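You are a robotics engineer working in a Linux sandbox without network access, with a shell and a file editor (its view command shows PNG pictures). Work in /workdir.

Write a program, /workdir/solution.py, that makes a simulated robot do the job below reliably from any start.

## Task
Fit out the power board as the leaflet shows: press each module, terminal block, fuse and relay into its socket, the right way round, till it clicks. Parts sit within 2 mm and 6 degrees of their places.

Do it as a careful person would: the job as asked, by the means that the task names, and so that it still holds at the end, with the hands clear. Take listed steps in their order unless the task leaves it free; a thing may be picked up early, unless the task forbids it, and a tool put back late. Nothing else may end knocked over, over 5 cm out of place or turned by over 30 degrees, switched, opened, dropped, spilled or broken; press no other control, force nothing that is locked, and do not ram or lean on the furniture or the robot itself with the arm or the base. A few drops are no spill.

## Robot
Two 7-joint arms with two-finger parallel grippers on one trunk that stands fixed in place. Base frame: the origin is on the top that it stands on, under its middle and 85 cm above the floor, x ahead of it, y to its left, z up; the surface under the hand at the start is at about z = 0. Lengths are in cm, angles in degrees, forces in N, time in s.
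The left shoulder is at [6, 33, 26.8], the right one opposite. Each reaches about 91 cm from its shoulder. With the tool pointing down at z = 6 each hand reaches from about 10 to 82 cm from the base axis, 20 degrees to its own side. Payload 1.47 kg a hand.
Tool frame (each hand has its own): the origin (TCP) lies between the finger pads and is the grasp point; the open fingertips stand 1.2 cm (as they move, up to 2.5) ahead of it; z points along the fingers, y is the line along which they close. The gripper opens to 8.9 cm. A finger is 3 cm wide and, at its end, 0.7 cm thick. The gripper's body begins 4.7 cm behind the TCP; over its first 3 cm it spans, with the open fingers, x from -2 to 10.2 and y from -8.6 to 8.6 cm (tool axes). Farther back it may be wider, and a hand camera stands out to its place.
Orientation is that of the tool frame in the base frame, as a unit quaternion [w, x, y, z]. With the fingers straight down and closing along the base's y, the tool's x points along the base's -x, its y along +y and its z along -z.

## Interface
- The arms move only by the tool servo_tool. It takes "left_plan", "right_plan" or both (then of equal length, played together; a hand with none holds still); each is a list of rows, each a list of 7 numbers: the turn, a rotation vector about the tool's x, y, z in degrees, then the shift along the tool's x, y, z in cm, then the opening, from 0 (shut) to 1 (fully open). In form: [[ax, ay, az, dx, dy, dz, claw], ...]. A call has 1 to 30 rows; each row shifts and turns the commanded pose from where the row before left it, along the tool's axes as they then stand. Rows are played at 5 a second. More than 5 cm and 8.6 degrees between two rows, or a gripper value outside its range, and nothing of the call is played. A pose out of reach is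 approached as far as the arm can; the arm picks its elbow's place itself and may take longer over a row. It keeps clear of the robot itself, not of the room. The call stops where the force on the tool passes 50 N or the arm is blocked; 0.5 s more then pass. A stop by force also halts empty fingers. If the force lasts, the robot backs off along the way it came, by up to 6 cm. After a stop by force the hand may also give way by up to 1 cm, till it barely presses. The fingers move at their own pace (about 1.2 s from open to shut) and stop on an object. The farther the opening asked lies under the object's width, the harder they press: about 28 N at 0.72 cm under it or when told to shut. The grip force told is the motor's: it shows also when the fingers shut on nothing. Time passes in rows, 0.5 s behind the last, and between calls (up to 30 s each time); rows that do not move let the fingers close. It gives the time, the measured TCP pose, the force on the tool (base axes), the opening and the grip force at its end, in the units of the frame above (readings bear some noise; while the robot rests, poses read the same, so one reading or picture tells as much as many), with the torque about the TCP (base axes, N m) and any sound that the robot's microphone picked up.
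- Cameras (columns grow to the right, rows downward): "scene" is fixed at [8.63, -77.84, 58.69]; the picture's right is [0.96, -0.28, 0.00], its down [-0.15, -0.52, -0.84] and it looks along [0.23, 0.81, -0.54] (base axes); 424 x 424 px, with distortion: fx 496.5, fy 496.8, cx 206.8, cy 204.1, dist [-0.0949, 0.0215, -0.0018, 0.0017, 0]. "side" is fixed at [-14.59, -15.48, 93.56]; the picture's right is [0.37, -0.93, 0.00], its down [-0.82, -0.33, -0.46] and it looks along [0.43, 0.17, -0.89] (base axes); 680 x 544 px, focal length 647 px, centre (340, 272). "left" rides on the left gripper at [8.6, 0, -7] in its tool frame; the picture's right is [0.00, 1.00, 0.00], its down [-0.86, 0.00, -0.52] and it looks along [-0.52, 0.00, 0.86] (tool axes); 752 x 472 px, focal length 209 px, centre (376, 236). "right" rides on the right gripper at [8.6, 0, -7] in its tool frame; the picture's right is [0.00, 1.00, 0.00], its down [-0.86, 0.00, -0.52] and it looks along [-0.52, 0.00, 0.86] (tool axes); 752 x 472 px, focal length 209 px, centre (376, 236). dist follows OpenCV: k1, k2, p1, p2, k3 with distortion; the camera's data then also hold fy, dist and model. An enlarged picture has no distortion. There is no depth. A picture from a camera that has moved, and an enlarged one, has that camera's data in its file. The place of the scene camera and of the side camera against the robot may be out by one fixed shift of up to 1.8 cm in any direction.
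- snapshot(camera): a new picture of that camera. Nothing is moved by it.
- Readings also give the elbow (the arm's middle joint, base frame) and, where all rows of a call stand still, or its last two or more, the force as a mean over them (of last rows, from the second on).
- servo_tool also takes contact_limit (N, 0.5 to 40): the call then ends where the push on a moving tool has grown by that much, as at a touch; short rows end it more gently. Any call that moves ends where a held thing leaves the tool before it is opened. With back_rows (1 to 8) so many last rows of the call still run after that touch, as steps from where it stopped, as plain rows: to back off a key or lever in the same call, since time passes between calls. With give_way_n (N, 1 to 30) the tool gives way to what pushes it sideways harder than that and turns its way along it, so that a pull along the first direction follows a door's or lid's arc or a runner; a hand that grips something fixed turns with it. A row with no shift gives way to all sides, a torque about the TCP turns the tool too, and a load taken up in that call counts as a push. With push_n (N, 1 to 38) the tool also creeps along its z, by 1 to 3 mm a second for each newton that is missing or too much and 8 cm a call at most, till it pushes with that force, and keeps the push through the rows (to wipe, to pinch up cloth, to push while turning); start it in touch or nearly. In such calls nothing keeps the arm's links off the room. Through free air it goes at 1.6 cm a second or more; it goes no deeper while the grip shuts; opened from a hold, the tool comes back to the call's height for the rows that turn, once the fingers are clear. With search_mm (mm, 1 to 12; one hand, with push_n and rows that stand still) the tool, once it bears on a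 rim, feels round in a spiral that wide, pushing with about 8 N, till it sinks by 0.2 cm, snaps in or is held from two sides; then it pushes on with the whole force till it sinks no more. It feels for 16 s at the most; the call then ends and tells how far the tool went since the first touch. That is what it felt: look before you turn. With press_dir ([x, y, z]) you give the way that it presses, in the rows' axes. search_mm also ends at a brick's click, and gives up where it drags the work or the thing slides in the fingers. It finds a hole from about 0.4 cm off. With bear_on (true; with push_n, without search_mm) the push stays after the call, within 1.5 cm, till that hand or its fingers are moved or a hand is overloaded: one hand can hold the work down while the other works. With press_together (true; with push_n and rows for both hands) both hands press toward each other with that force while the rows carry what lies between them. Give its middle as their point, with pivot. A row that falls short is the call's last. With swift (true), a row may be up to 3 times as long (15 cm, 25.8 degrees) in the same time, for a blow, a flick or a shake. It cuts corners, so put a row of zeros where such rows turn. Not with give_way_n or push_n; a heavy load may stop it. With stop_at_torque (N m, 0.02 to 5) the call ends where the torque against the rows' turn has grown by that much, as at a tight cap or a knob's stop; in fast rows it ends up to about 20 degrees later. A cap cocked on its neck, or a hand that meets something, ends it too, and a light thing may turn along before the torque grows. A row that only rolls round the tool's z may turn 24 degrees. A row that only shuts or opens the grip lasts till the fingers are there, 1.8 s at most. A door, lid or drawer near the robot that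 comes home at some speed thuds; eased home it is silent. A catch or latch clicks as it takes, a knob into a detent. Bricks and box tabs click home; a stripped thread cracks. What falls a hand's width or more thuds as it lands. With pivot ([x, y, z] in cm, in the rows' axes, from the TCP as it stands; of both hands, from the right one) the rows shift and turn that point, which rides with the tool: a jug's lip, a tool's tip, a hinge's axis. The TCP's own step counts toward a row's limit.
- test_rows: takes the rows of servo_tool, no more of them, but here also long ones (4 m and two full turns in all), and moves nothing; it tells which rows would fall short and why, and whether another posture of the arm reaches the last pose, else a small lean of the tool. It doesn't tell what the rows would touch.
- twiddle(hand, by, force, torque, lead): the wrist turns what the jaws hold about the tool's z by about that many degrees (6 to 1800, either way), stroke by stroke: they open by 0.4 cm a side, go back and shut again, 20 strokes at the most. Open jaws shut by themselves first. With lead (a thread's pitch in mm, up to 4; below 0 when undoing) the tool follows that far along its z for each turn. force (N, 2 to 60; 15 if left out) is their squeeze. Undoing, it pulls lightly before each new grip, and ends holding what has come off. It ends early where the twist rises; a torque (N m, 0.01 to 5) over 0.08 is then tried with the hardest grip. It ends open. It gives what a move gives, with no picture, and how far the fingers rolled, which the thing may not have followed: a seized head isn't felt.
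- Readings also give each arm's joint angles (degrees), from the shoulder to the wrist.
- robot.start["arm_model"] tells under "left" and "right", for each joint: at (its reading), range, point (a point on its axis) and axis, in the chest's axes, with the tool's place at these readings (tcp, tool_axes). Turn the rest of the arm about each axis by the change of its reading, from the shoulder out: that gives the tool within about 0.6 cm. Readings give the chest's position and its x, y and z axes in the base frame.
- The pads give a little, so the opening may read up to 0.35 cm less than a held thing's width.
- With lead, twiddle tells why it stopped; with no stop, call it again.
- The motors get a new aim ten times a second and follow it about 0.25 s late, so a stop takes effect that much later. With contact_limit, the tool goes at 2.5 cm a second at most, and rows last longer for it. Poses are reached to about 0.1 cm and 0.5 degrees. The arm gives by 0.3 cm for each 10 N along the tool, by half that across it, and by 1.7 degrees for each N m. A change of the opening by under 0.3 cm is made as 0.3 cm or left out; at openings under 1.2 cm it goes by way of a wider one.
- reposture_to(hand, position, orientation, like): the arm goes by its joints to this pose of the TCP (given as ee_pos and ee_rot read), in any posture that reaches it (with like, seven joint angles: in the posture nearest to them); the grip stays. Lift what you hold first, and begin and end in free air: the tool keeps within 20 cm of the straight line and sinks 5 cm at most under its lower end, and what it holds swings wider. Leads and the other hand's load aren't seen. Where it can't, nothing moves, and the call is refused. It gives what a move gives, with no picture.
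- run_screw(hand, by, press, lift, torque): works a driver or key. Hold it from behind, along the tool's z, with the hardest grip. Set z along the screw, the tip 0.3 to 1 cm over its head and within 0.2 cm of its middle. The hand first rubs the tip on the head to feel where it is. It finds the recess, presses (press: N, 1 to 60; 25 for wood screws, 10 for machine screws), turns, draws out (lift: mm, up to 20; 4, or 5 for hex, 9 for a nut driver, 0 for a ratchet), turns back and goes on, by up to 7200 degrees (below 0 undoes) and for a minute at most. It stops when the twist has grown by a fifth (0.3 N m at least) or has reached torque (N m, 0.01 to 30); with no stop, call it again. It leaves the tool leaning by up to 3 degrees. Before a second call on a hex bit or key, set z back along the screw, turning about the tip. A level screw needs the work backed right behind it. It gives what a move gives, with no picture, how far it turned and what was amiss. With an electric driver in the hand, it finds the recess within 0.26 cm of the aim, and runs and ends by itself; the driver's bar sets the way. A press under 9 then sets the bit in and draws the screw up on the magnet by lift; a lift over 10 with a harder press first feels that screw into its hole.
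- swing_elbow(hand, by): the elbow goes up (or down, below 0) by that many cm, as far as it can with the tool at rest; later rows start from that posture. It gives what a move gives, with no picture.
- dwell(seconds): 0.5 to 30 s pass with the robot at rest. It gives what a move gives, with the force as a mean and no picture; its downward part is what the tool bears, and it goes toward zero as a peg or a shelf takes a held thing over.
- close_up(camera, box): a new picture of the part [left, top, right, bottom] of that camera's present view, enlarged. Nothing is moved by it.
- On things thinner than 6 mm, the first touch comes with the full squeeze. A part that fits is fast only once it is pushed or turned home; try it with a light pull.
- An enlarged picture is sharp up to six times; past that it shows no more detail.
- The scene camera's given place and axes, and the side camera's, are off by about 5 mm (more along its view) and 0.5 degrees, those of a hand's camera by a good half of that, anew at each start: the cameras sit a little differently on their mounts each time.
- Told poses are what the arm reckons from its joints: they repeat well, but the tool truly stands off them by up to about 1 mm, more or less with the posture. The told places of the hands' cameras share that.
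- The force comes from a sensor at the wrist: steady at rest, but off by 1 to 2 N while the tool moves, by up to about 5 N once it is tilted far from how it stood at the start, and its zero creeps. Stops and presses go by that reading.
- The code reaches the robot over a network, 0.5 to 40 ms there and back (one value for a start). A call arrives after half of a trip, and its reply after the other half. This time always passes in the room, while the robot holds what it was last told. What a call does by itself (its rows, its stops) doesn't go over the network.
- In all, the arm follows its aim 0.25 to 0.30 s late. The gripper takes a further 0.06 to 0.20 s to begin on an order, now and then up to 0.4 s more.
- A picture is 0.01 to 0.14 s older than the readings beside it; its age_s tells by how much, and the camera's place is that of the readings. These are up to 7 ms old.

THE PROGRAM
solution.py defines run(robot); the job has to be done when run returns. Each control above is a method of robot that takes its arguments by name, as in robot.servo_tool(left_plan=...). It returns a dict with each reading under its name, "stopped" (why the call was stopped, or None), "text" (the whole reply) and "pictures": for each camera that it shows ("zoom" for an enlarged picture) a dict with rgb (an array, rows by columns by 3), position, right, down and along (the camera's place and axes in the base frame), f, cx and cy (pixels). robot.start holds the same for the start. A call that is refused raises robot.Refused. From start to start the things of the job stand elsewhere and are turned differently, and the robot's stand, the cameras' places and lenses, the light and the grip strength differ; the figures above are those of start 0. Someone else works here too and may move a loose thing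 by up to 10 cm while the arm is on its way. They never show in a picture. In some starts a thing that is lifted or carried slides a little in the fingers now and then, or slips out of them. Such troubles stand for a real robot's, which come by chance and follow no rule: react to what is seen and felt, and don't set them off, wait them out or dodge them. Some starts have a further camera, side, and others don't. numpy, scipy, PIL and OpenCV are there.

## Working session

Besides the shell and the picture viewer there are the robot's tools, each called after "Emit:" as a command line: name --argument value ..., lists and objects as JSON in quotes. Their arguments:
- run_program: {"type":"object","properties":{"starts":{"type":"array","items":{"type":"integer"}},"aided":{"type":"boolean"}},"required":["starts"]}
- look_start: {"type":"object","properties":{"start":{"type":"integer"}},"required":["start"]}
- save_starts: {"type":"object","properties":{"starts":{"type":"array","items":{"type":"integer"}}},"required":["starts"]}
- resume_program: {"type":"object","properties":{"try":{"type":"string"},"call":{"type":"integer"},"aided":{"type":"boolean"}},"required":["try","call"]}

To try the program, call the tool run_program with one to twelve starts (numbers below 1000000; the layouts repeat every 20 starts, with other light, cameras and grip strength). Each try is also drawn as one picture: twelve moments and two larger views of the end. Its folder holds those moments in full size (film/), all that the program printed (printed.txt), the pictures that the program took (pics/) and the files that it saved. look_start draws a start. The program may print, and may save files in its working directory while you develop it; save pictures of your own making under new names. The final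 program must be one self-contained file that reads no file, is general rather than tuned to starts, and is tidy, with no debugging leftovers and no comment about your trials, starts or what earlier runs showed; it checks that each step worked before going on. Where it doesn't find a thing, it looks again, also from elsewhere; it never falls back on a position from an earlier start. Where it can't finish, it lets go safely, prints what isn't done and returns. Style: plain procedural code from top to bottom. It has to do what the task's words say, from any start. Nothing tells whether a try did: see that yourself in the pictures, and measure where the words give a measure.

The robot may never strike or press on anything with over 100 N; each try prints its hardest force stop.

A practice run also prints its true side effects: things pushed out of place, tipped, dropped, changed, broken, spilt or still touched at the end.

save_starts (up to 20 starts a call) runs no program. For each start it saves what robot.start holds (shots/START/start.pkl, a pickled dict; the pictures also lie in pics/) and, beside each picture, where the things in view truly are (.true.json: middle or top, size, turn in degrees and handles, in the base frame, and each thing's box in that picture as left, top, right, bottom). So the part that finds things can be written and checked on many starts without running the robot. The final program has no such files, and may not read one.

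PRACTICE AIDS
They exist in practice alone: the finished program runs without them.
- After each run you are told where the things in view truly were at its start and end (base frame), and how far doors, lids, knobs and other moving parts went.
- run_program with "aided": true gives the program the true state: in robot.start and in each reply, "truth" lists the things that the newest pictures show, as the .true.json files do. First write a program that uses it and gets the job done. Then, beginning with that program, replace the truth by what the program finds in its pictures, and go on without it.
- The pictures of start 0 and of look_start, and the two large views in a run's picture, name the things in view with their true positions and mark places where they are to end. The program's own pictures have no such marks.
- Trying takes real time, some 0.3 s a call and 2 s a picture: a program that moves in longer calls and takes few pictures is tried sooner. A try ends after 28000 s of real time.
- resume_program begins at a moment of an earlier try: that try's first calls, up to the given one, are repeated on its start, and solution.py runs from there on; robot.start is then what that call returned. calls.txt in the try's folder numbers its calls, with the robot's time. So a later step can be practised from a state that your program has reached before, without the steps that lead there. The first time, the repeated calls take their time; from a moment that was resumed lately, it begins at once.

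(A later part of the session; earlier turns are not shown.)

```bash
cd /workdir && cat src/h_search.py; cat dev/devlog.py | head -60; grep -n "def on_board" -A8 src/*.py
```

```text
# ---------------------------------------- working out a part's pose from pictures

MAP_SCALE, MAP_HALF, BINS = 24, 4.5, 12
MAP_SIZE = int(2 * MAP_HALF * MAP_SCALE)
SQUARE_TURNS = Rotation.create_group("O").as_matrix()
SIGHTS = np.array([[np.cos(2.39996 * k) * np.sqrt(1 - z * z), np.sin(2.39996 * k) * np.sqrt(1 - z * z), z]
                   for k, z in enumerate(np.linspace(-0.997, 0.997, 300))])


def paint_evidence(image):
    """For each pixel and paint, from -1 to 1, how much the colour speaks for that paint rather than the bench."""
    tint, level = chroma(image), image.mean(-1)
    strength = np.linalg.norm(tint, axis=-1)
    shade = np.log((level + 6) / (np.percentile(level, 70) + 6))
    plain = np.clip(1.6 - strength / 0.2, -1, 0)
    layers = []
    for name, colour in PAINTS.items():
        ideal = chroma(np.array(colour, float))
        if name in ("black", "hole"):
            layers.append(np.clip(-0.5 - 0.8 * shade, -0.5, 0.5) + plain)
        elif name == "white":
            layers.append(np.clip(0.6 + shade, -1, 0.4) + plain)
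        elif np.linalg.norm(ideal) < 0.1:
            layers.append(plain)
        else:
            along = tint @ unit(ideal)
            astray = np.sqrt(np.maximum(strength ** 2 - along ** 2, 0))
            needed = 2.5 if name == "yellow" else 1.6
            layers.append(np.clip((along - 1.3 * astray) / np.linalg.norm(ideal) * 5 - needed, -1, 1))
    return np.array(layers, np.float32)


def edge_evidence(image):
    """For each pixel and direction, from 0 to 1, how clearly an edge runs that way."""
    logged = np.log(image + 8)
    dx, dy = (cv2.Sobel(logged, cv2.CV_32F, k, 1 - k, scale=1 / 8) for k in (1, 0))
    angles = np.arange(BINS, dtype=np.float32) * np.pi / BINS
    slopes = np.array([abs(dy * np.cos(a) - dx * np.sin(a)).max(-1) for a in angles])
    steepest = slopes.max(0) + 1e-6
    return steepest ** 2 / (steepest ** 2 + max(0.03, 3 * np.median(steepest)) ** 2) * (slopes / steepest) ** 10


def evidence_about(view, target):
    """A view turned to face target, with its evidence for edges and paints in three degrees of sharpness."""
    origin = view.eye[:3, 3]
    distance, ahead = np.linalg.norm(target - origin), unit(target - origin)
    right = unit(np.cross(view.eye[:3, 1], ahead))
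    lens = Record(eye=pose(np.array([right, np.cross(ahead, right), ahead]).T, origin), f=MAP_SCALE * distance,
                  centre=np.full(2, MAP_SIZE / 2), view=view)
    steps = np.arange(2 * MAP_SIZE) / 2 - 0.25
    points = origin + distance * rays(lens, np.stack(np.meshgrid(steps, steps), -1))
    lens.image = cv2.resize(sample(view.image, project(view, points)[0]), (MAP_SIZE, MAP_SIZE),
                            interpolation=cv2.INTER_AREA)
    edges, paints = edge_evidence(lens.image), paint_evidence(lens.image)
    lens.maps = []
    for slack in (5, 2, 0.8):
        disc = cv2.getStructuringElement(cv2.MORPH_ELLIPSE, (2 * int(slack) + 1,) * 2)
        spread = np.array([cv2.GaussianBlur(cv2.dilate(layer, disc), (0, 0), 0.7 * slack) for layer in edges])
        blurred = np.array([cv2.GaussianBlur(layer, (0, 0), 0.6 * slack) for layer in paints])
        maps = np.concatenate([spread - 0.25 - 0.5 * spread.mean(0), blurred])
        maps[:, [0, -1]] = maps[:, :, [0, -1]] = -0.3
        lens.maps.append(maps.astype(np.float32))
    return lens


def allow_for_cover(lens, height):
    """Where something known would hide a part at this height, a lack of evidence does not count against it."""
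    origin, steps = lens.eye[:3, 3], np.arange(2, MAP_SIZE, 4)
    sight = rays(lens, np.stack(np.meshgrid(steps, steps), -1)).reshape(-1, 3)
    covered = hidden(lens.view, origin + sight * (height - origin[2]) / sight[:, 2:])
    covered = covered.reshape(len(steps), -1).repeat(4, 0).repeat(4, 1)
    lens.maps[:2] = [np.where(covered, np.maximum(maps, 0), maps) for maps in lens.maps[:2]]
    return lens


def template(kind, eye, count=None):
    """Points on a part as seen from eye: place, way along the edge (none inside a face), paint and weight."""
    point, along, _, inner, _ = silhouette(kind.model, eye)
    ahead = unit(kind.middle - eye)
    length = 0.12 * np.linalg.norm(np.cross(along, ahead), axis=1) * np.where(inner == PAINT_INDEX["gold"], 0.3, 1)
    right = unit(np.cross(ahead, [0.3, 0.5, 0.8]))
    steps = np.linspace(-kind.radius, kind.radius, 26 if count else 60)
    sight = kind.middle - eye + (steps[:, None, None] * right + steps[:, None] * np.cross(ahead, right)).reshape(-1, 3)
    box, reach = first_hit(kind.model, eye, sight)
    met = box >= 0
    area = np.full(met.sum(), (steps[1] - steps[0]) ** 2 * 1.4)
    rows = [np.c_[point, along, inner, length],
            np.c_[eye + sight[met] * reach[met, None], 0 * sight[met], kind.model.paint[box[met]], area]]
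    if count:
        for k, some in enumerate(rows):
            total = some[:, 7].cumsum()
            rows[k] = some[np.searchsorted(total, (np.arange(count) + 0.5) / count * total[-1])]
            rows[k][:, 7] = total[-1] / count
    return np.concatenate(rows).astype(np.float32)


def match(lens, sharpness, rows, turns, origins):
    """What each template row adds to the score, for many poses at once."""
    axes = (turns.transpose(0, 2, 1) @ lens.eye[:3, :3]).astype(np.float32)
    q = rows[..., :3] @ axes + ((origins - lens.eye[:3, 3]) @ lens.eye[:3, :3]).astype(np.float32)[:, None]
    way = rows[..., 3:6] @ axes
    column, row = (np.float32(lens.f) * q[..., k] / q[..., 2] + (MAP_SIZE / 2 + 0.5) for k in (0, 1))
    column, row = (np.clip(pixel, 0, MAP_SIZE - 1).astype(np.int32) for pixel in (column, row))
    direction = (np.arctan2(way[..., 1], way[..., 0]) * (BINS / np.pi) + (BINS + 0.5)).astype(np.int32) % BINS
    layer = np.where(rows[..., 3:6].any(-1), direction, BINS + rows[..., 6].astype(np.int32))
    return lens.maps[sharpness].ravel()[(layer * MAP_SIZE + row) * MAP_SIZE + column] * rows[..., 7]


def rough_scores(kind, lenses, sharpness, turns, middles):
    """How well the views bear out each of many poses, by templates made beforehand for all lines of sight."""
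    if kind.templates is None:
        kind.templates = np.array([template(kind, kind.middle + 22 * sight, 40) for sight in SIGHTS])
    scores = np.zeros(len(turns))
    for first in range(0, len(turns), 1000):
        some = slice(first, first + 1000)
        for lens in lenses:
            sight = np.einsum("nj,njk->nk", lens.eye[:3, 3] - middles[some], turns[some])
            rows = kind.templates[(sight @ SIGHTS.T).argmax(1)]
            scores[some] += match(lens, sharpness, rows, turns[some], middles[some] - turns[some] @ kind.middle).sum(1)
    return scores


def shown_rows(kind, lens, T):
    """The template of a part at T, without what is hidden in this view."""
    rows = template(kind, carry(inverse(T), lens.eye[:3, 3]))
    return rows[~hidden(lens.view, carry(T, rows[:, :3]))]


def exact_score(kind, lens, T):
    """How well a view bears out a pose: in all, by the edges alone, and the length of those edges."""
    rows = shown_rows(kind, lens, T)
    gains, edges = match(lens, 2, rows[None], T[None, :3, :3], T[None, :3, 3])[0], rows[:, 3:6].any(1)
    return gains.sum(), gains[edges].sum(), rows[edges, 7].sum()


def on_board(cell, points, margin=0.3):
    return (abs(carry(inverse(cell.board), points)[..., :2]) < np.add((5.9, 9.2), margin)).all(-1)


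def ground(cell, points):
    """The height of whatever a loose part would lie on at these points."""
    above = carry(inverse(cell.site), points * [1, 1, 0] + [0, 0, 20])
    height = 20 - first_hit(GROUND, above, np.broadcast_to([0, 0, -1.0], above.shape))[1]
    return np.where(on_board(cell, points, 0), cell.board[2, 3], height)


def climb(cell, kind, lenses, turns, middles):
    """Improves many guesses side by side, dropping the poorer ones as the evidence gets sharper."""
    for sharpness, keep, angle, step in ((0, 400, 10, 0.2), (0, 250, 8, 0.15), (0, 150, 6, 0.12), (1, 100, 5, 0.09),
                                         (1, 60, 4, 0.07), (1, 40, 3, 0.05), (1, 40, 2, 0.03)):
        best = np.argsort(-rough_scores(kind, lenses, sharpness, turns, middles))[:keep]
        shake = cell.random.normal(size=(len(best), 16, 6)) * (np.arange(16) > 0)[:, None]
        shake *= cell.random.uniform(0.3, 1.3, (len(best), 16, 1))
        twists = Rotation.from_rotvec(shake[..., :3].reshape(-1, 3) * angle, degrees=True).as_matrix()
        turns = twists @ turns[best].repeat(16, 0)
        middles = middles[best].repeat(16, 0) + shake[..., 3:].reshape(-1, 3) * step
        scores = rough_scores(kind, lenses, sharpness, turns, middles).reshape(-1, 16)
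        best = (scores.argmax(1) + 16 * np.arange(len(scores)))[np.argsort(-scores.max(1))]
        turns, middles = turns[best], middles[best]
    return [pose(rot, middle - rot @ kind.middle) for rot, middle in zip(turns, middles)]


def alike(kind, A, B):
    """Whether two poses of a part come to the same."""
    distance, angle = apart(A @ shift(*kind.middle), B @ shift(*kind.middle))
    return distance < 0.4 and (angle < 20 or kind.either_way and apart(A @ turn(z=180), B)[1] < 20)


def distinct(kind, poses, count):
    """The first few of the poses that are not alike."""
    kept = []
    for T in poses:
        if len(kept) < count and not any(alike(kind, T, other) for other in kept):
            kept.append(T)
    return kept


def aligned(kind, view, T):
    """The view shifted by the little that its arm's reading is off, so that it shows the part at T."""
    seen, _ = fit_pose(kind.model, T, [view], (0.03, 0.03, 0.03, 0, 0, 0), (0.12, 0.08, 0.05, 0.03))
    return Record(**{**vars(view), "eye": shift(*T[:3, 3] - seen[:3, 3]) @ view.eye})


def best_of(cell, kind, views, lenses, guesses):
    """Weighs the guesses, and the first one's look-alikes, against each other."""
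    twins = [guesses[0] @ shift(*kind.body) @ pose(rot) @ shift(*-kind.body) for rot in SQUARE_TURNS]
    rivals = np.array(twins + guesses)
    turns, origins = rivals[:, :3, :3], rivals[:, :3, 3]
    rivals = distinct(kind, climb(cell, kind, lenses, turns, turns @ kind.middle + origins), 5)
    depth = 0.2 if len(views) > 1 else 0.03
    fits = []
    for T in rivals:
        if len(views) > 1 and not fits:
            views = [aligned(kind, view, T) for view in views]
            lenses = [evidence_about(view, carry(T, kind.middle)) for view in views]
        T = fit_pose(kind.model, T, views, (0.2, 0.2, depth, 6, 6, 6))[0]
        fits.append((*np.sum([exact_score(kind, lens, T) for lens in lenses], axis=0), T))
    score, by_edges, length, best = max(fits, key=lambda fit: fit[0])
    second = max([other for other, _, _, T in fits if not alike(kind, T, best)], default=0)
    return Record(kind=kind, pose=best, score=score, lead=score - second,
                  merit=min(by_edges, score) / max(length, 4 * len(views)))


def pose_in(cell, kind, views, target, radius):
    """The likeliest pose of a part within radius of target, how well it fits, and its lead over other poses."""
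    count = int(8000 + 8000 * radius ** 2)
    lying = np.concatenate([[np.eye(3)] * 12, SQUARE_TURNS])[cell.random.integers(36, size=count)]
    lying[::4] = Rotation.random(len(lying[::4]), random_state=cell.random).as_matrix()
    turns = about_z(cell.random.uniform(0, 360, count)) @ lying
    middles = target + cell.random.uniform(-radius, radius, (count, 3))
    middles[:, 2] = ground(cell, middles) - (turns[:, 2] @ (kind.corners - kind.middle).T).min(1)
    middles[::2, 2] += on_board(cell, middles[::2]) * cell.random.uniform(0, SOCKETS_HEIGHT, len(middles[::2]))
    lenses = [allow_for_cover(evidence_about(view, target), middles[:, 2].min()) for view in views]
    return best_of(cell, kind, views, lenses, distinct(kind, climb(cell, kind, lenses, turns, middles), 3))


def track(cell, kind, views, T, spreads, axes=np.eye(3)):
    """Finds a part again close to T, and tells how well the last view shows it there.

    Each of spreads is a way in which the part may have moved, the likeliest first: how far along the axes and how
    much about them. It counts as having stayed, or as having moved in the likelier way, unless another pose is
    clearly better.
    """
    frame, spreads, best = pose(axes, carry(T, kind.middle)), np.array(spreads, float), None
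    lenses = [evidence_about(view, frame[:3, 3]) for view in views]
    terms = [(kind.model, view, lambda x: nudged(T, x, frame)) for view in views]
    for spread in [0 * spreads[0], *spreads]:
        x = np.zeros(6)
        for sharpness, narrowing in ((0, 1.3), (0, 0.7), (1, 0.5), (1, 0.25), (2, 0.12), (2, 0.06)) * int(spread.any()):
            tries = x + cell.random.normal(size=(500, 6)) * spread * narrowing * (np.arange(500) > 0)[:, None]
            turns = Rotation.from_rotvec(tries[:, 3:] @ axes.T, degrees=True).as_matrix() @ T[:3, :3]
            origins = frame[:3, 3] + tries[:, :3] @ axes.T - turns @ kind.middle
            scores = -0.06 * ((tries / (spread + 1e-9)) ** 2).sum(1)
            for lens in lenses:
                rows = shown_rows(kind, lens, nudged(T, x, frame))
                scores += match(lens, sharpness, rows[None, rows[:, 3:6].any(1)], turns, origins).sum(1)
            x = tries[scores.argmax()]
        x, _ = fit_edges(terms, x, np.minimum(spreads.max(0), [0.03] * 3 + [1] * 3), (0.06, 0.04, 0.03, 0.015))
        found = nudged(T, x, frame)
        _, by_edges, length = np.array([exact_score(kind, lens, found) for lens in lenses]).T
        if best is None or by_edges.sum() > best[0] + 0.12 + 0.09 * abs(best[0]):
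            best = by_edges.sum(), found, by_edges[-1] / max(length[-1], 2)
    return best[1:]


import pickle,time,sys
np.set_printoptions(precision=2,suppress=True,linewidth=200)
LOG=[]; TAG=['']; DEV=open('dev.txt','w'); CELL=[None]
def note(*a): print(*a,file=DEV,flush=True)
def who(n=2,depth=3):
    out=[];f=sys._getframe(n)
    while f and len(out)<depth:
        if f.f_code.co_name not in('call','glide','move','look','_look','bench_view','view_of','wrapped','<genexpr>','<lambda>'): out.append(f.f_code.co_name)
        f=f.f_back
    return '<'.join(out)
class Spy:
    def __init__(s,real): s.real=real; s.start=real.start; s.Refused=real.Refused; s.n=0; s.last=None
    def __getattr__(s,name):
        def call(**k):
            s.n+=1
            try: r=getattr(s.real,name)(**k)
            except s.real.Refused as e: note('#',s.n,who(),name,'REFUSED',str(e)[:200],k.get('like')); raise
            s.last=r
            if name in('servo_tool','reposture_to'):
                h=k.get('hand') or ('left' if 'left_plan' in k else 'right'); opts={a:b for a,b in k.items() if 'plan' not in a and a not in('hand','position','orientation','like')}
                extra=' | '.join(l for l in r['text'].split('\n') if not l.startswith(('t:','left_','right_','chest')) and l.strip() and 'joints allow' not in l and 'stops so far' not in l and 'head pan' not in l)
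                note(f"#{s.n} t{r['t']:.1f} {who()} {h[0]}",opts or '',np.array(r[h+'_ee_pos']),*(('q',np.round(r[h+'_joint angles']).astype(int)) if name[0]=='r' else ('F',np.array(r[h+'_wrist_force']),'w',r[h+'_opening'],'g',r[h+'_gripper_force'])),extra[:400],'STOP '+r['stopped'] if r['stopped'] and r['stopped'] not in extra else '')
            return r
        return call
_set_up=set_up
def set_up(robot):
    CELL[0]=_set_up(Spy(robot)); return CELL[0]
_look=look
def look(cell,arm,target,half):
    v=_look(cell,arm,target,half); r=cell.robot.last; p=r['pictures']['zoom']
    v.number=len(LOG)
    LOG.append(dict(tag=TAG[0],caller=who(1),call=cell.robot.n,hand=arm.name,t=cell.now['t'],png=cv2.imencode('.png',p['rgb'][...,::-1])[1],tool=v.tool,eye=v.eye,f=v.f,centre=v.centre,white=arm.white.copy(),opening=arm.opening,target=np.array(target),
        truth=r.get('truth'),mount=arm.mount.copy(),zero=arm.zero.copy(),board=cell.board,other=(tool(cell,arm.other),arm.other.opening,reading(cell,arm.other,'joint angles')),joints=reading(cell,arm,'joint angles'),fits=[],load=arm.load and (arm.load.kind.name,arm.load.in_hand.copy())))
    return v
_track=track
def track(cell,kind,views,T,spread,axes=np.eye(3)):
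    R,s=_track(cell,kind,views,T,spread,axes); A=views[-1].tool[:3,:3]
    note('   track',who(1,2),'v',[v.number for v in views],'sup %.2f'%s,'d(tool)',(carry(R,kind.middle)-carry(T,kind.middle))@A,turn_vector(R[:3,:3]@T[:3,:3].T)@A)
    for v in views: LOG[v.number]['fits'].append((kind.name,R,T))
    return R,s
_pose_in=pose_in
def pose_in(cell,kind,views,target,radius):
    r=_pose_in(cell,kind,views,target,radius)
    if len(views)>1 or r.score>2: note('   pose_in',kind.name,[v.number for v in views],middle_of(r),'tilt %.0f score %.1f merit %.2f lead %.1f'%(np.degrees(np.arccos(r.pose[2,2])),r.score,r.merit,r.lead))
    for v in views: LOG[v.number]['fits'].append((kind.name,r.pose,None))
    return r
def save_log(): pickle.dump(LOG,open('log.pkl','wb'))
def gs(g): return f"ax{abs(g.pose[:3,1]).argmax()} w{g.width:.2f}/{g.opening:.1f} f{g.firmness:.2f} tip {carry(g.pose,(0,0,fingertip(g.width)))} z {g.pose[:3,2]}"

_recover=recover
def recover(cell):
    e=sys.exc_info()[1]
    if e is not None and not isinstance(e,_Setback): note('EXC',traceback.format_exc()); print(traceback.format_exc()[-600:])
    _recover(cell)
src/h_search.py:136:def on_board(cell, points, margin=0.3):
src/h_search.py-137-    return (abs(carry(inverse(cell.board), points)[..., :2]) < np.add((5.9, 9.2), margin)).all(-1)
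src/h_search.py-138-
src/h_search.py-139-
src/h_search.py-140-def ground(cell, points):
src/h_search.py-141-    """The height of whatever a loose part would lie on at these points."""
src/h_search.py-142-    above = carry(inverse(cell.site), points * [1, 1, 0] + [0, 0, 20])
src/h_search.py-143-    height = 20 - first_hit(GROUND, above, np.broadcast_to([0, 0, -1.0], above.shape))[1]
src/h_search.py-144-    return np.where(on_board(cell, points, 0), cell.board[2, 3], height)
```

```bash
cd /workdir && cat src/f_move.py; awk '$1>225 && $1<470' runs/037_start203/calls.txt | awk '{printf "%s:%.0f:%s ", $1,$2,substr($4,1,2)}' | cut -c1-3500
```

```text
# ---------------------------------------- moving

NOMINAL_MOUNT = shift(8.6, 0, -7.03) @ turn(y=-31.165) @ turn(z=90)
REST = np.array([10, -42, -42, 129, -27, 87, 0.0])
TRAVEL_GAP = 1.5
OUT_OF_REACH = "out of reach"
LIGHT_PRESS, TRIAL_PRESS, HARDEST_PRESS = 4, 18, 32
CLICKS = ("snap", "click")


class Setback(Exception):
    """A step did not work out; the part is looked for and tried again."""


def reading(cell, arm, name):
    return np.array(cell.now[f"{arm.name}_{name}"], float)


def reckoned(cell, arm):
    """The tool's pose as the arm reckons it."""
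    w, x, y, z = reading(cell, arm, "ee_rot")
    return pose(Rotation.from_quat([x, y, z, w]).as_matrix(), reading(cell, arm, "ee_pos"))


def tool(cell, arm):
    """Where the tool truly stands."""
    return true_tool(arm, reckoned(cell, arm), reading(cell, arm, "joint angles"), arm.zero)


def aim(cell, arm):
    """Where the tool was last sent."""
    return tool(cell, arm) @ inverse(reckoned(cell, arm)) @ arm.aim


def told_tool(picture):
    """The tool's pose that goes with the place told for a hand camera."""
    axes = Rotation.from_matrix(np.array([picture["right"], picture["down"], picture["along"]]).T).as_matrix()
    return pose(axes, picture["position"]) @ inverse(NOMINAL_MOUNT)


def note_loss(cell, arm):
    """Forgets a load that has left the hand, as the last reply or the fingers' opening tells. Returns that news."""
    shut_on_nothing = reading(cell, arm, "opening") < arm.asked + 0.12
    if arm.load and (shut_on_nothing or "left the tool" in (cell.now["stopped"] or "")):
        kind, arm.load = arm.load.kind, None
        return f"the {kind.name} has left the fingers"
    return None


def glide(cell, arm, goal, step=4.0, **options):
    """Takes the tool straight to goal. Returns why it stopped short, or None."""
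    start, goal = arm.aim, reckoned(cell, arm) @ inverse(tool(cell, arm)) @ goal
    way, twist = goal[:3, 3] - start[:3, 3], turn_vector(start[:3, :3].T @ goal[:3, :3])
    count = int(np.clip(np.ceil(max(np.linalg.norm(way) / step, np.linalg.norm(twist) / 8)), 1, 30))
    rows = [[*twist / count, *way / count @ (start @ turn(*twist * k / count))[:3, :3], arm.asked / WIDEST]
            for k in range(count)]
    cell.now = cell.robot.servo_tool(**{arm.name + "_plan": np.array(rows).tolist()}, **options)
    stopped = cell.now["stopped"] or (OUT_OF_REACH if OUT_OF_REACH in cell.now["text"] else None)
    arm.aim = reckoned(cell, arm) if stopped else goal
    if stopped and "on the row's line" in stopped:
        share = np.clip((arm.aim[:3, 3] - start[:3, 3]) @ way / (way @ way + 1e-9), 0, 1)
        arm.aim = shift(*way * share) @ start @ turn(*twist * share)
    if apart(arm.aim, reckoned(cell, arm))[0] > 0.3 and np.linalg.norm(reading(cell, arm, "wrist_force")) < 3:
        arm.aim = reckoned(cell, arm)
    return note_loss(cell, arm) or stopped


def move(cell, arm, goal, step=4.0, **options):
    """A glide that has to get there."""
    stopped = glide(cell, arm, goal, step, **options)
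    if stopped:
        raise Setback(f"the {arm.name} hand did not get where it was sent: {stopped}")


def set_fingers(cell, arm, opening):
    """Opens or shuts the fingers and returns the width at which they came to rest."""
    arm.asked = float(np.clip(opening, 0, WIDEST))
    cell.now = cell.robot.servo_tool(**{arm.name + "_plan": [[0, 0, 0, 0, 0, 0, arm.asked / WIDEST]]})
    arm.opening = max(float(reading(cell, arm, "opening")), 0.0)
    return arm.opening


def press(cell, arm, force, unloaded, lowest):
    """Pushes down step by step, giving way to the sides, up to a force or down to the height lowest.

    Returns whether it clicked. It leaves off where the tool strays sideways, as on a part that tips over.
    """
    start = tool(cell, arm)[:3, 3]
    for _ in range(20):
        felt, place = reading(cell, arm, "wrist_force") - unloaded, tool(cell, arm)[:3, 3]
        if felt[2] > force or place[2] < lowest or np.linalg.norm((place - start)[:2]) > 0.3:
            return False
        sideways, down = np.clip(0.02 * felt[:2], -0.12, 0.12), np.clip(0.035 * (force - felt[2]), 0.06, 0.15)
        stopped = glide(cell, arm, shift(*sideways, -down) @ aim(cell, arm))
        clicked = any(sound in cell.now["text"].partition("heard:")[2] for sound in CLICKS)
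        if clicked or stopped:
            return clicked
    return False


def settle(cell, seconds=0.5):
    cell.now = cell.robot.dwell(seconds=seconds)


def fixed_solids(cell):
    """The bench and the parts that are already fitted."""
    fitted = [placed(cell.board @ part.seat, part.kind.solids) for part in cell.parts if part.fitted]
    return np.concatenate([cell.bench] + fitted)


def load_balls(arm):
    """A ball around what the hand holds, in the tool's frame."""
    if arm.load is None:
        return np.zeros((1, 4))
    return np.array([[*carry(arm.load.in_hand, arm.load.kind.middle), arm.load.kind.radius]])


def surroundings(cell, arm, with_other=True):
    """The solids that a travelling arm has to stay clear of."""
    solids = [fixed_solids(cell), cell.stand, solids_of([block(150, 150, (-9, LOOSE_PARTS_HEIGHT))])]
    if with_other:
        solids.append(arm_solids(arm.other, reading(cell, arm.other, "joint angles"), arm.other.opening))
        solids.append(as_solids(moved(tool(cell, arm.other), load_balls(arm.other))))
    return np.concatenate(solids)


def travel_balls(arm):
    """The hand and its load as balls in the tool's frame."""
    return np.concatenate([hand_shape(round(arm.opening, 1)).coarse, load_balls(arm)])


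def awkwardness(arm, postures):
    """Counts against an elbow that is low, folded or stretched, a wrist turned over and joints near their ends."""
    elbow_height = link_frames(arm, postures)[1][2][:, 2] - arm.shoulder[2]
    spare = np.minimum(postures - JOINT_LOW, JOINT_HIGH - postures)
    return (0.25 * np.maximum(0, 24 - elbow_height) + 0.15 * np.maximum(0, 22 - spare).sum(1)
            + 0.04 * np.maximum(0, abs(postures[:, [0, 2, 4]]) - 85).sum(1)
            + 0.2 * np.maximum(0, 60 - postures[:, 3])
            + np.maximum(0, postures[:, 3] - 138) * np.where(postures[:, 5] < 20, 0.5, 0.2))


def effort(arm, postures, near):
    """What it costs to come to each posture from the posture near."""
    change = abs(postures - near) * [1, 1, 1, 1, 1, 1, 0.5]
    return awkwardness(arm, postures) + 0.012 * change.sum(1) + 0.015 * change.max(1, initial=0)


def free_postures(arm, T, solids, near):
    """The postures for T that keep the arm clear, the best first, and what each costs when coming from near."""
    postures = postures_for(arm, T)
    if len(postures):
        clearance = arm_gaps(arm, postures, solids)
        postures, clearance = postures[clearance > TRAVEL_GAP], clearance[clearance > TRAVEL_GAP]
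    if not len(postures):
        return np.zeros((0, 7)), np.zeros(0)
    cost = effort(arm, postures, near) + 0.6 * (4 - clearance)
    return postures[cost.argsort()], np.sort(cost)


def way_gap(arm, start, end, solids, ceiling=np.inf):
    """The least clearance while the joints go straight from start to end; none if the tool rises over the ceiling."""
    postures = np.linspace(start, end, int(abs(end - start).sum() / 12) + 3)
    axes, origins = link_frames(arm, postures)
    if origins[6][:, 2].max() > ceiling:
        return -1.0
    balls = travel_balls(arm)
    centres = origins[6][:, None] + balls[:, :3] @ axes[6].transpose(0, 2, 1)
    swept = np.concatenate([centres, np.broadcast_to(balls[:, 3:], centres.shape[:2] + (1,))], -1)
    return min(gaps(swept, solids).min(), arm_gaps(arm, postures, solids).min())


def find_route(cell, arm, start, end, solids):
    """Postures that lead from start to end through free air, or None. A held part is kept low."""
    needed = min(TRAVEL_GAP, way_gap(arm, start, start, solids), way_gap(arm, end, end, solids)) - 0.3
    first, last = tool_at(arm, start)[:3, 3], tool_at(arm, end)[:3, 3]
    ceiling = max(first[2], last[2]) + (5 if arm.load else 25)
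    if way_gap(arm, start, end, solids, ceiling) > needed:
        return [end]
    branches = [[start]], [[end]]
    for attempt in range(400):
        share, scatter = cell.random.uniform(0.1, 0.9), min(3 + attempt / 4, 35)
        via = np.clip(start + share * (end - start) + cell.random.normal(0, scatter, 7), JOINT_LOW + 8, JOINT_HIGH - 8)
        place = first + share * (last - first) + cell.random.normal([0, 0, 2], 2 + scatter / 4)
        on_the_line = postures_for(arm, pose(tool_at(arm, via)[:3, :3], place))
        if attempt % 4 < 3 and len(on_the_line):
            via = on_the_line[abs(on_the_line - via).sum(1).argmin()]
        if way_gap(arm, via, via, solids) < 2.5:
            continue
        links = []
        for grown in branches:
            nearest = grown[:1] + sorted(grown[1:], key=lambda branch: abs(branch[-1] - via).sum())[:2]
            links.append(next((branch for branch in nearest
                               if way_gap(arm, branch[-1], via, solids, ceiling + attempt / 8) > needed), None))
        if all(links):
            return links[0][1:] + [via] + links[1][::-1]
        for grown, link in zip(branches, links):
            if link:
                grown.append(link + [via])
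    return None


def legs(arm, start, end):
    """Postures along the straight way of the joints, so close together that the robot takes no other way."""
    postures = np.linspace(start, end, 13)
    path = link_frames(arm, postures)[1][6]
    strays = np.linalg.norm(path - np.linspace(path[0], path[-1], 13), axis=1).max() > 12
    if strays or path[:, 2].min() < path[[0, -1], 2].min() - 3 or abs(end - start).max() > 150:
        return legs(arm, start, postures[6]) + legs(arm, postures[6], end)
    return [end]


def swing(cell, arm, posture, halvings=4):
    """One leg of a journey, in halves where the robot will not do it in one go. Returns whether it got there."""
    T = tool_at(arm, posture)
    x, y, z, w = Rotation.from_matrix(T[:3, :3]).as_quat().tolist()
    try:
        cell.now = cell.robot.reposture_to(hand=arm.name, position=T[:3, 3].tolist(),
                                           orientation=[w, x, y, z], like=posture.tolist())
    except cell.robot.Refused:
        if not halvings:
            return arm.load is not None and not glide(cell, arm, tool_at(arm, posture + arm.zero))
        halfway = (reading(cell, arm, "joint angles") + posture) / 2
        return swing(cell, arm, halfway, halvings - 1) and swing(cell, arm, posture, halvings - 1)
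    arm.aim = reckoned(cell, arm) if cell.now["stopped"] else T
    stopped = note_loss(cell, arm) or cell.now["stopped"]
    if stopped:
        raise Setback(f"the {arm.name} arm was stopped on its way: {stopped}")
    return True


def travel(cell, arm, posture, solids):
    """Takes the arm to a posture through free air. Returns whether it got there."""
    route = find_route(cell, arm, reading(cell, arm, "joint angles"), posture, solids)
    return route is not None and all(swing(cell, arm, leg) for via in route
                                     for leg in legs(arm, reading(cell, arm, "joint angles"), via))


def visit(cell, arm, poses, near=None, worst=40.0, gap=0.3):
    """Travels to the handiest of the poses, and returns whether it got there.

    The hand has to be clear by gap there, and the posture no more awkward than worst.
    """
    solids, options, tried = surroundings(cell, arm), [], []
    near = reading(cell, arm, "joint angles") if near is None else near
    for T in poses:
        if gaps(moved(T, travel_balls(arm)), solids).min() > gap:
            postures, costs = free_postures(arm, T, solids, near)
            handy = awkwardness(arm, postures) < worst
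            options += zip(costs[handy], postures[handy])
    for _, posture in sorted(options, key=lambda option: option[0]):
        if len(tried) < 5 and all(abs(posture - earlier).max() > 25 for earlier in tried):
            tried.append(posture)
            if travel(cell, arm, posture - arm.zero, solids):
                return True
    return False


def parked(cell, arm):
    return abs(reading(cell, arm, "joint angles") - REST).max() < 4


def park(cell, arm):
    """Takes a hand out of the way, up and to its own side."""
    if not parked(cell, arm) and not any(travel(cell, arm, REST, surroundings(cell, arm)) for _ in range(3)):
        raise Setback(f"the {arm.name} arm finds no way to its resting place")


# ---------------------------------------- looking

def look(cell, arm, target, half):
    """A picture by the hand's camera that shows at least half cm to each side of target."""
    wide = cell.robot.start["pictures"][arm.name]
    size = np.array(wide["rgb"].shape[1::-1], float)
    lens = Record(eye=tool(cell, arm) @ arm.mount, f=wide["f"], centre=size / 2)
    pixel, depth = project(lens, np.asarray(target, float))
    reach = size / 2 / np.clip(size[1] / 2 * depth / (wide["f"] * half), 1.0, 6.0)
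    pixel = np.clip(pixel, reach, size - reach)
    box = [*map(float, pixel - reach), *map(float, pixel + reach)]
    picture = cell.robot.close_up(camera=arm.name, box=box)["pictures"]["zoom"]
    joints = reading(cell, arm, "joint angles")
    T = true_tool(arm, shift(*-arm.eye_bias) @ told_tool(picture), joints, arm.zero)
    image = cv2.GaussianBlur(picture["rgb"].astype(np.float32), (0, 0), 0.8) / arm.white.astype(np.float32)
    return Record(image=image, tool=T, joints=joints, eye=T @ arm.mount, f=picture["f"],
                  centre=np.array([picture["cx"], picture["cy"]]) - 0.5,
                  blockers=[(hand_shape(round(arm.opening, 1)).model, T)], shadowless=False)


def viewing_poses(arm, target, bearing, slant, distance):
    """Tool poses from which the camera sees target past the fingers, toward bearing at a slant from the vertical."""
    sight = (turn(z=bearing) @ turn(y=-slant))[:3, :3] @ [0, 0, -1]
    poses = []
    for yaw in range(0, 360, 30):
        upright = turn(z=yaw) @ DOWN
        x, _, z = upright[:3, :3].T @ sight
        axes = (upright @ turn(y=arctan(x, z) - np.clip(arctan(x, z), -26, 6)))[:3, :3]
        poses.append(pose(axes, target - distance * sight - axes @ arm.mount[:3, 3]))
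    return poses


226:310:cl 227:311:se 228:313:se 229:313:se 230:314:se 231:315:se 232:316:se 233:316:se 234:317:se 235:318:se 236:319:se 237:320:se 238:320:se 239:321:se 240:322:se 241:324:se 242:325:se 243:326:re 244:327:dw 245:327:cl 246:329:re 247:331:re 248:332:dw 249:332:cl 250:336:re 251:338:re 252:339:dw 253:340:cl 254:342:re 255:343:re 256:344:dw 257:344:cl 258:350:se 259:352:dw 260:353:se 261:356:re 262:358:re 263:359:re 264:362:re 265:364:dw 266:364:cl 267:364:cl 268:365:re 269:366:dw 270:366:cl 271:367:cl 272:370:re 273:371:dw 274:371:cl 275:373:re 276:375:re 277:377:re 278:379:re 279:380:dw 280:380:cl 281:384:re 282:385:re 283:386:dw 284:386:cl 285:392:se 286:394:re 287:395:re 288:396:dw 289:396:cl 290:400:se 291:401:dw 292:401:cl 293:402:se 294:404:se 295:405:se 296:406:se 297:407:se 298:408:dw 299:408:cl 300:410:se 301:413:re 302:415:re 303:417:re 304:418:dw 305:418:cl 306:419:dw 307:419:cl 308:420:dw 309:420:cl 310:423:se 311:424:dw 312:424:cl 313:425:se 314:426:se 315:428:se 316:429:se 317:431:se 318:433:dw 319:434:se 320:435:re 321:437:re 322:440:re 323:443:re 324:446:se 325:449:se 326:450:se 327:454:se 328:457:re 329:460:re 330:461:dw 331:461:cl 332:462:cl 333:463:re 334:464:dw 335:464:cl 336:465:cl 337:468:re 338:471:re 339:473:re 340:474:dw 341:474:cl 342:476:re 343:477:dw 344:477:cl 345:481:re 346:482:se 347:484:re 348:486:re 349:489:re 350:490:dw 351:490:cl 352:494:se 353:494:dw 354:495:cl 355:496:se 356:498:se 357:499:se 358:500:se 359:501:se 360:502:dw 361:502:cl 362:504:re 363:505:dw 364:505:cl 365:505:cl 366:508:se 367:509:dw 368:509:cl 369:509:cl 370:510:se 371:513:se 372:514:se 373:514:se 374:515:se 375:516:se 376:517:se 377:517:se 378:518:se 379:520:se 380:521:se 381:523:re 382:524:dw 383:524:cl 384:526:re 385:527:dw 386:527:cl 387:534:re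 388:536:re 389:536:se 390:538:re 391:540:re 392:542:re 393:543:dw 394:544:cl 395:547:se 396:548:dw 397:548:cl 398:549:se 399:550:se 400:553:se 401:554:se 402:556:se 403:557:se 404:558:se 405:560:re 406:563:se 407:566:se 408:567:se 409:571:se 410:572:re 411:573:dw 412:573:cl 413:576:re 414:577:dw 415:577:cl 416:581:se 417:584:re 418:585:dw 419:585:cl 420:588:se 421:589:dw 422:589:cl 423:590:se 424:591:se 425:594:se 426:596:se 427:597:se 428:598:se 429:599:dw 430:599:cl 431:600:se 432:603:re 433:605:re 434:608:re 435:610:re 436:612:re 437:614:re 438:615:dw 439:615:cl 440:616:dw 441:616:cl 442:617:dw 443:617:cl 444:619:se 445:621:dw 446:624:re 447:626:re 448:627:re 449:629:re 450:631:re 451:634:se 452:637:se 453:638:se 454:642:se 455:643:re 456:644:dw 457:644:cl 458:644:cl 459:647:re 460:649:re 461:650:re 462:652:re 463:654:re 464:655:dw 465:655:cl 466:657:cl 467:661:re 468:662:dw 469:662:cl 
```

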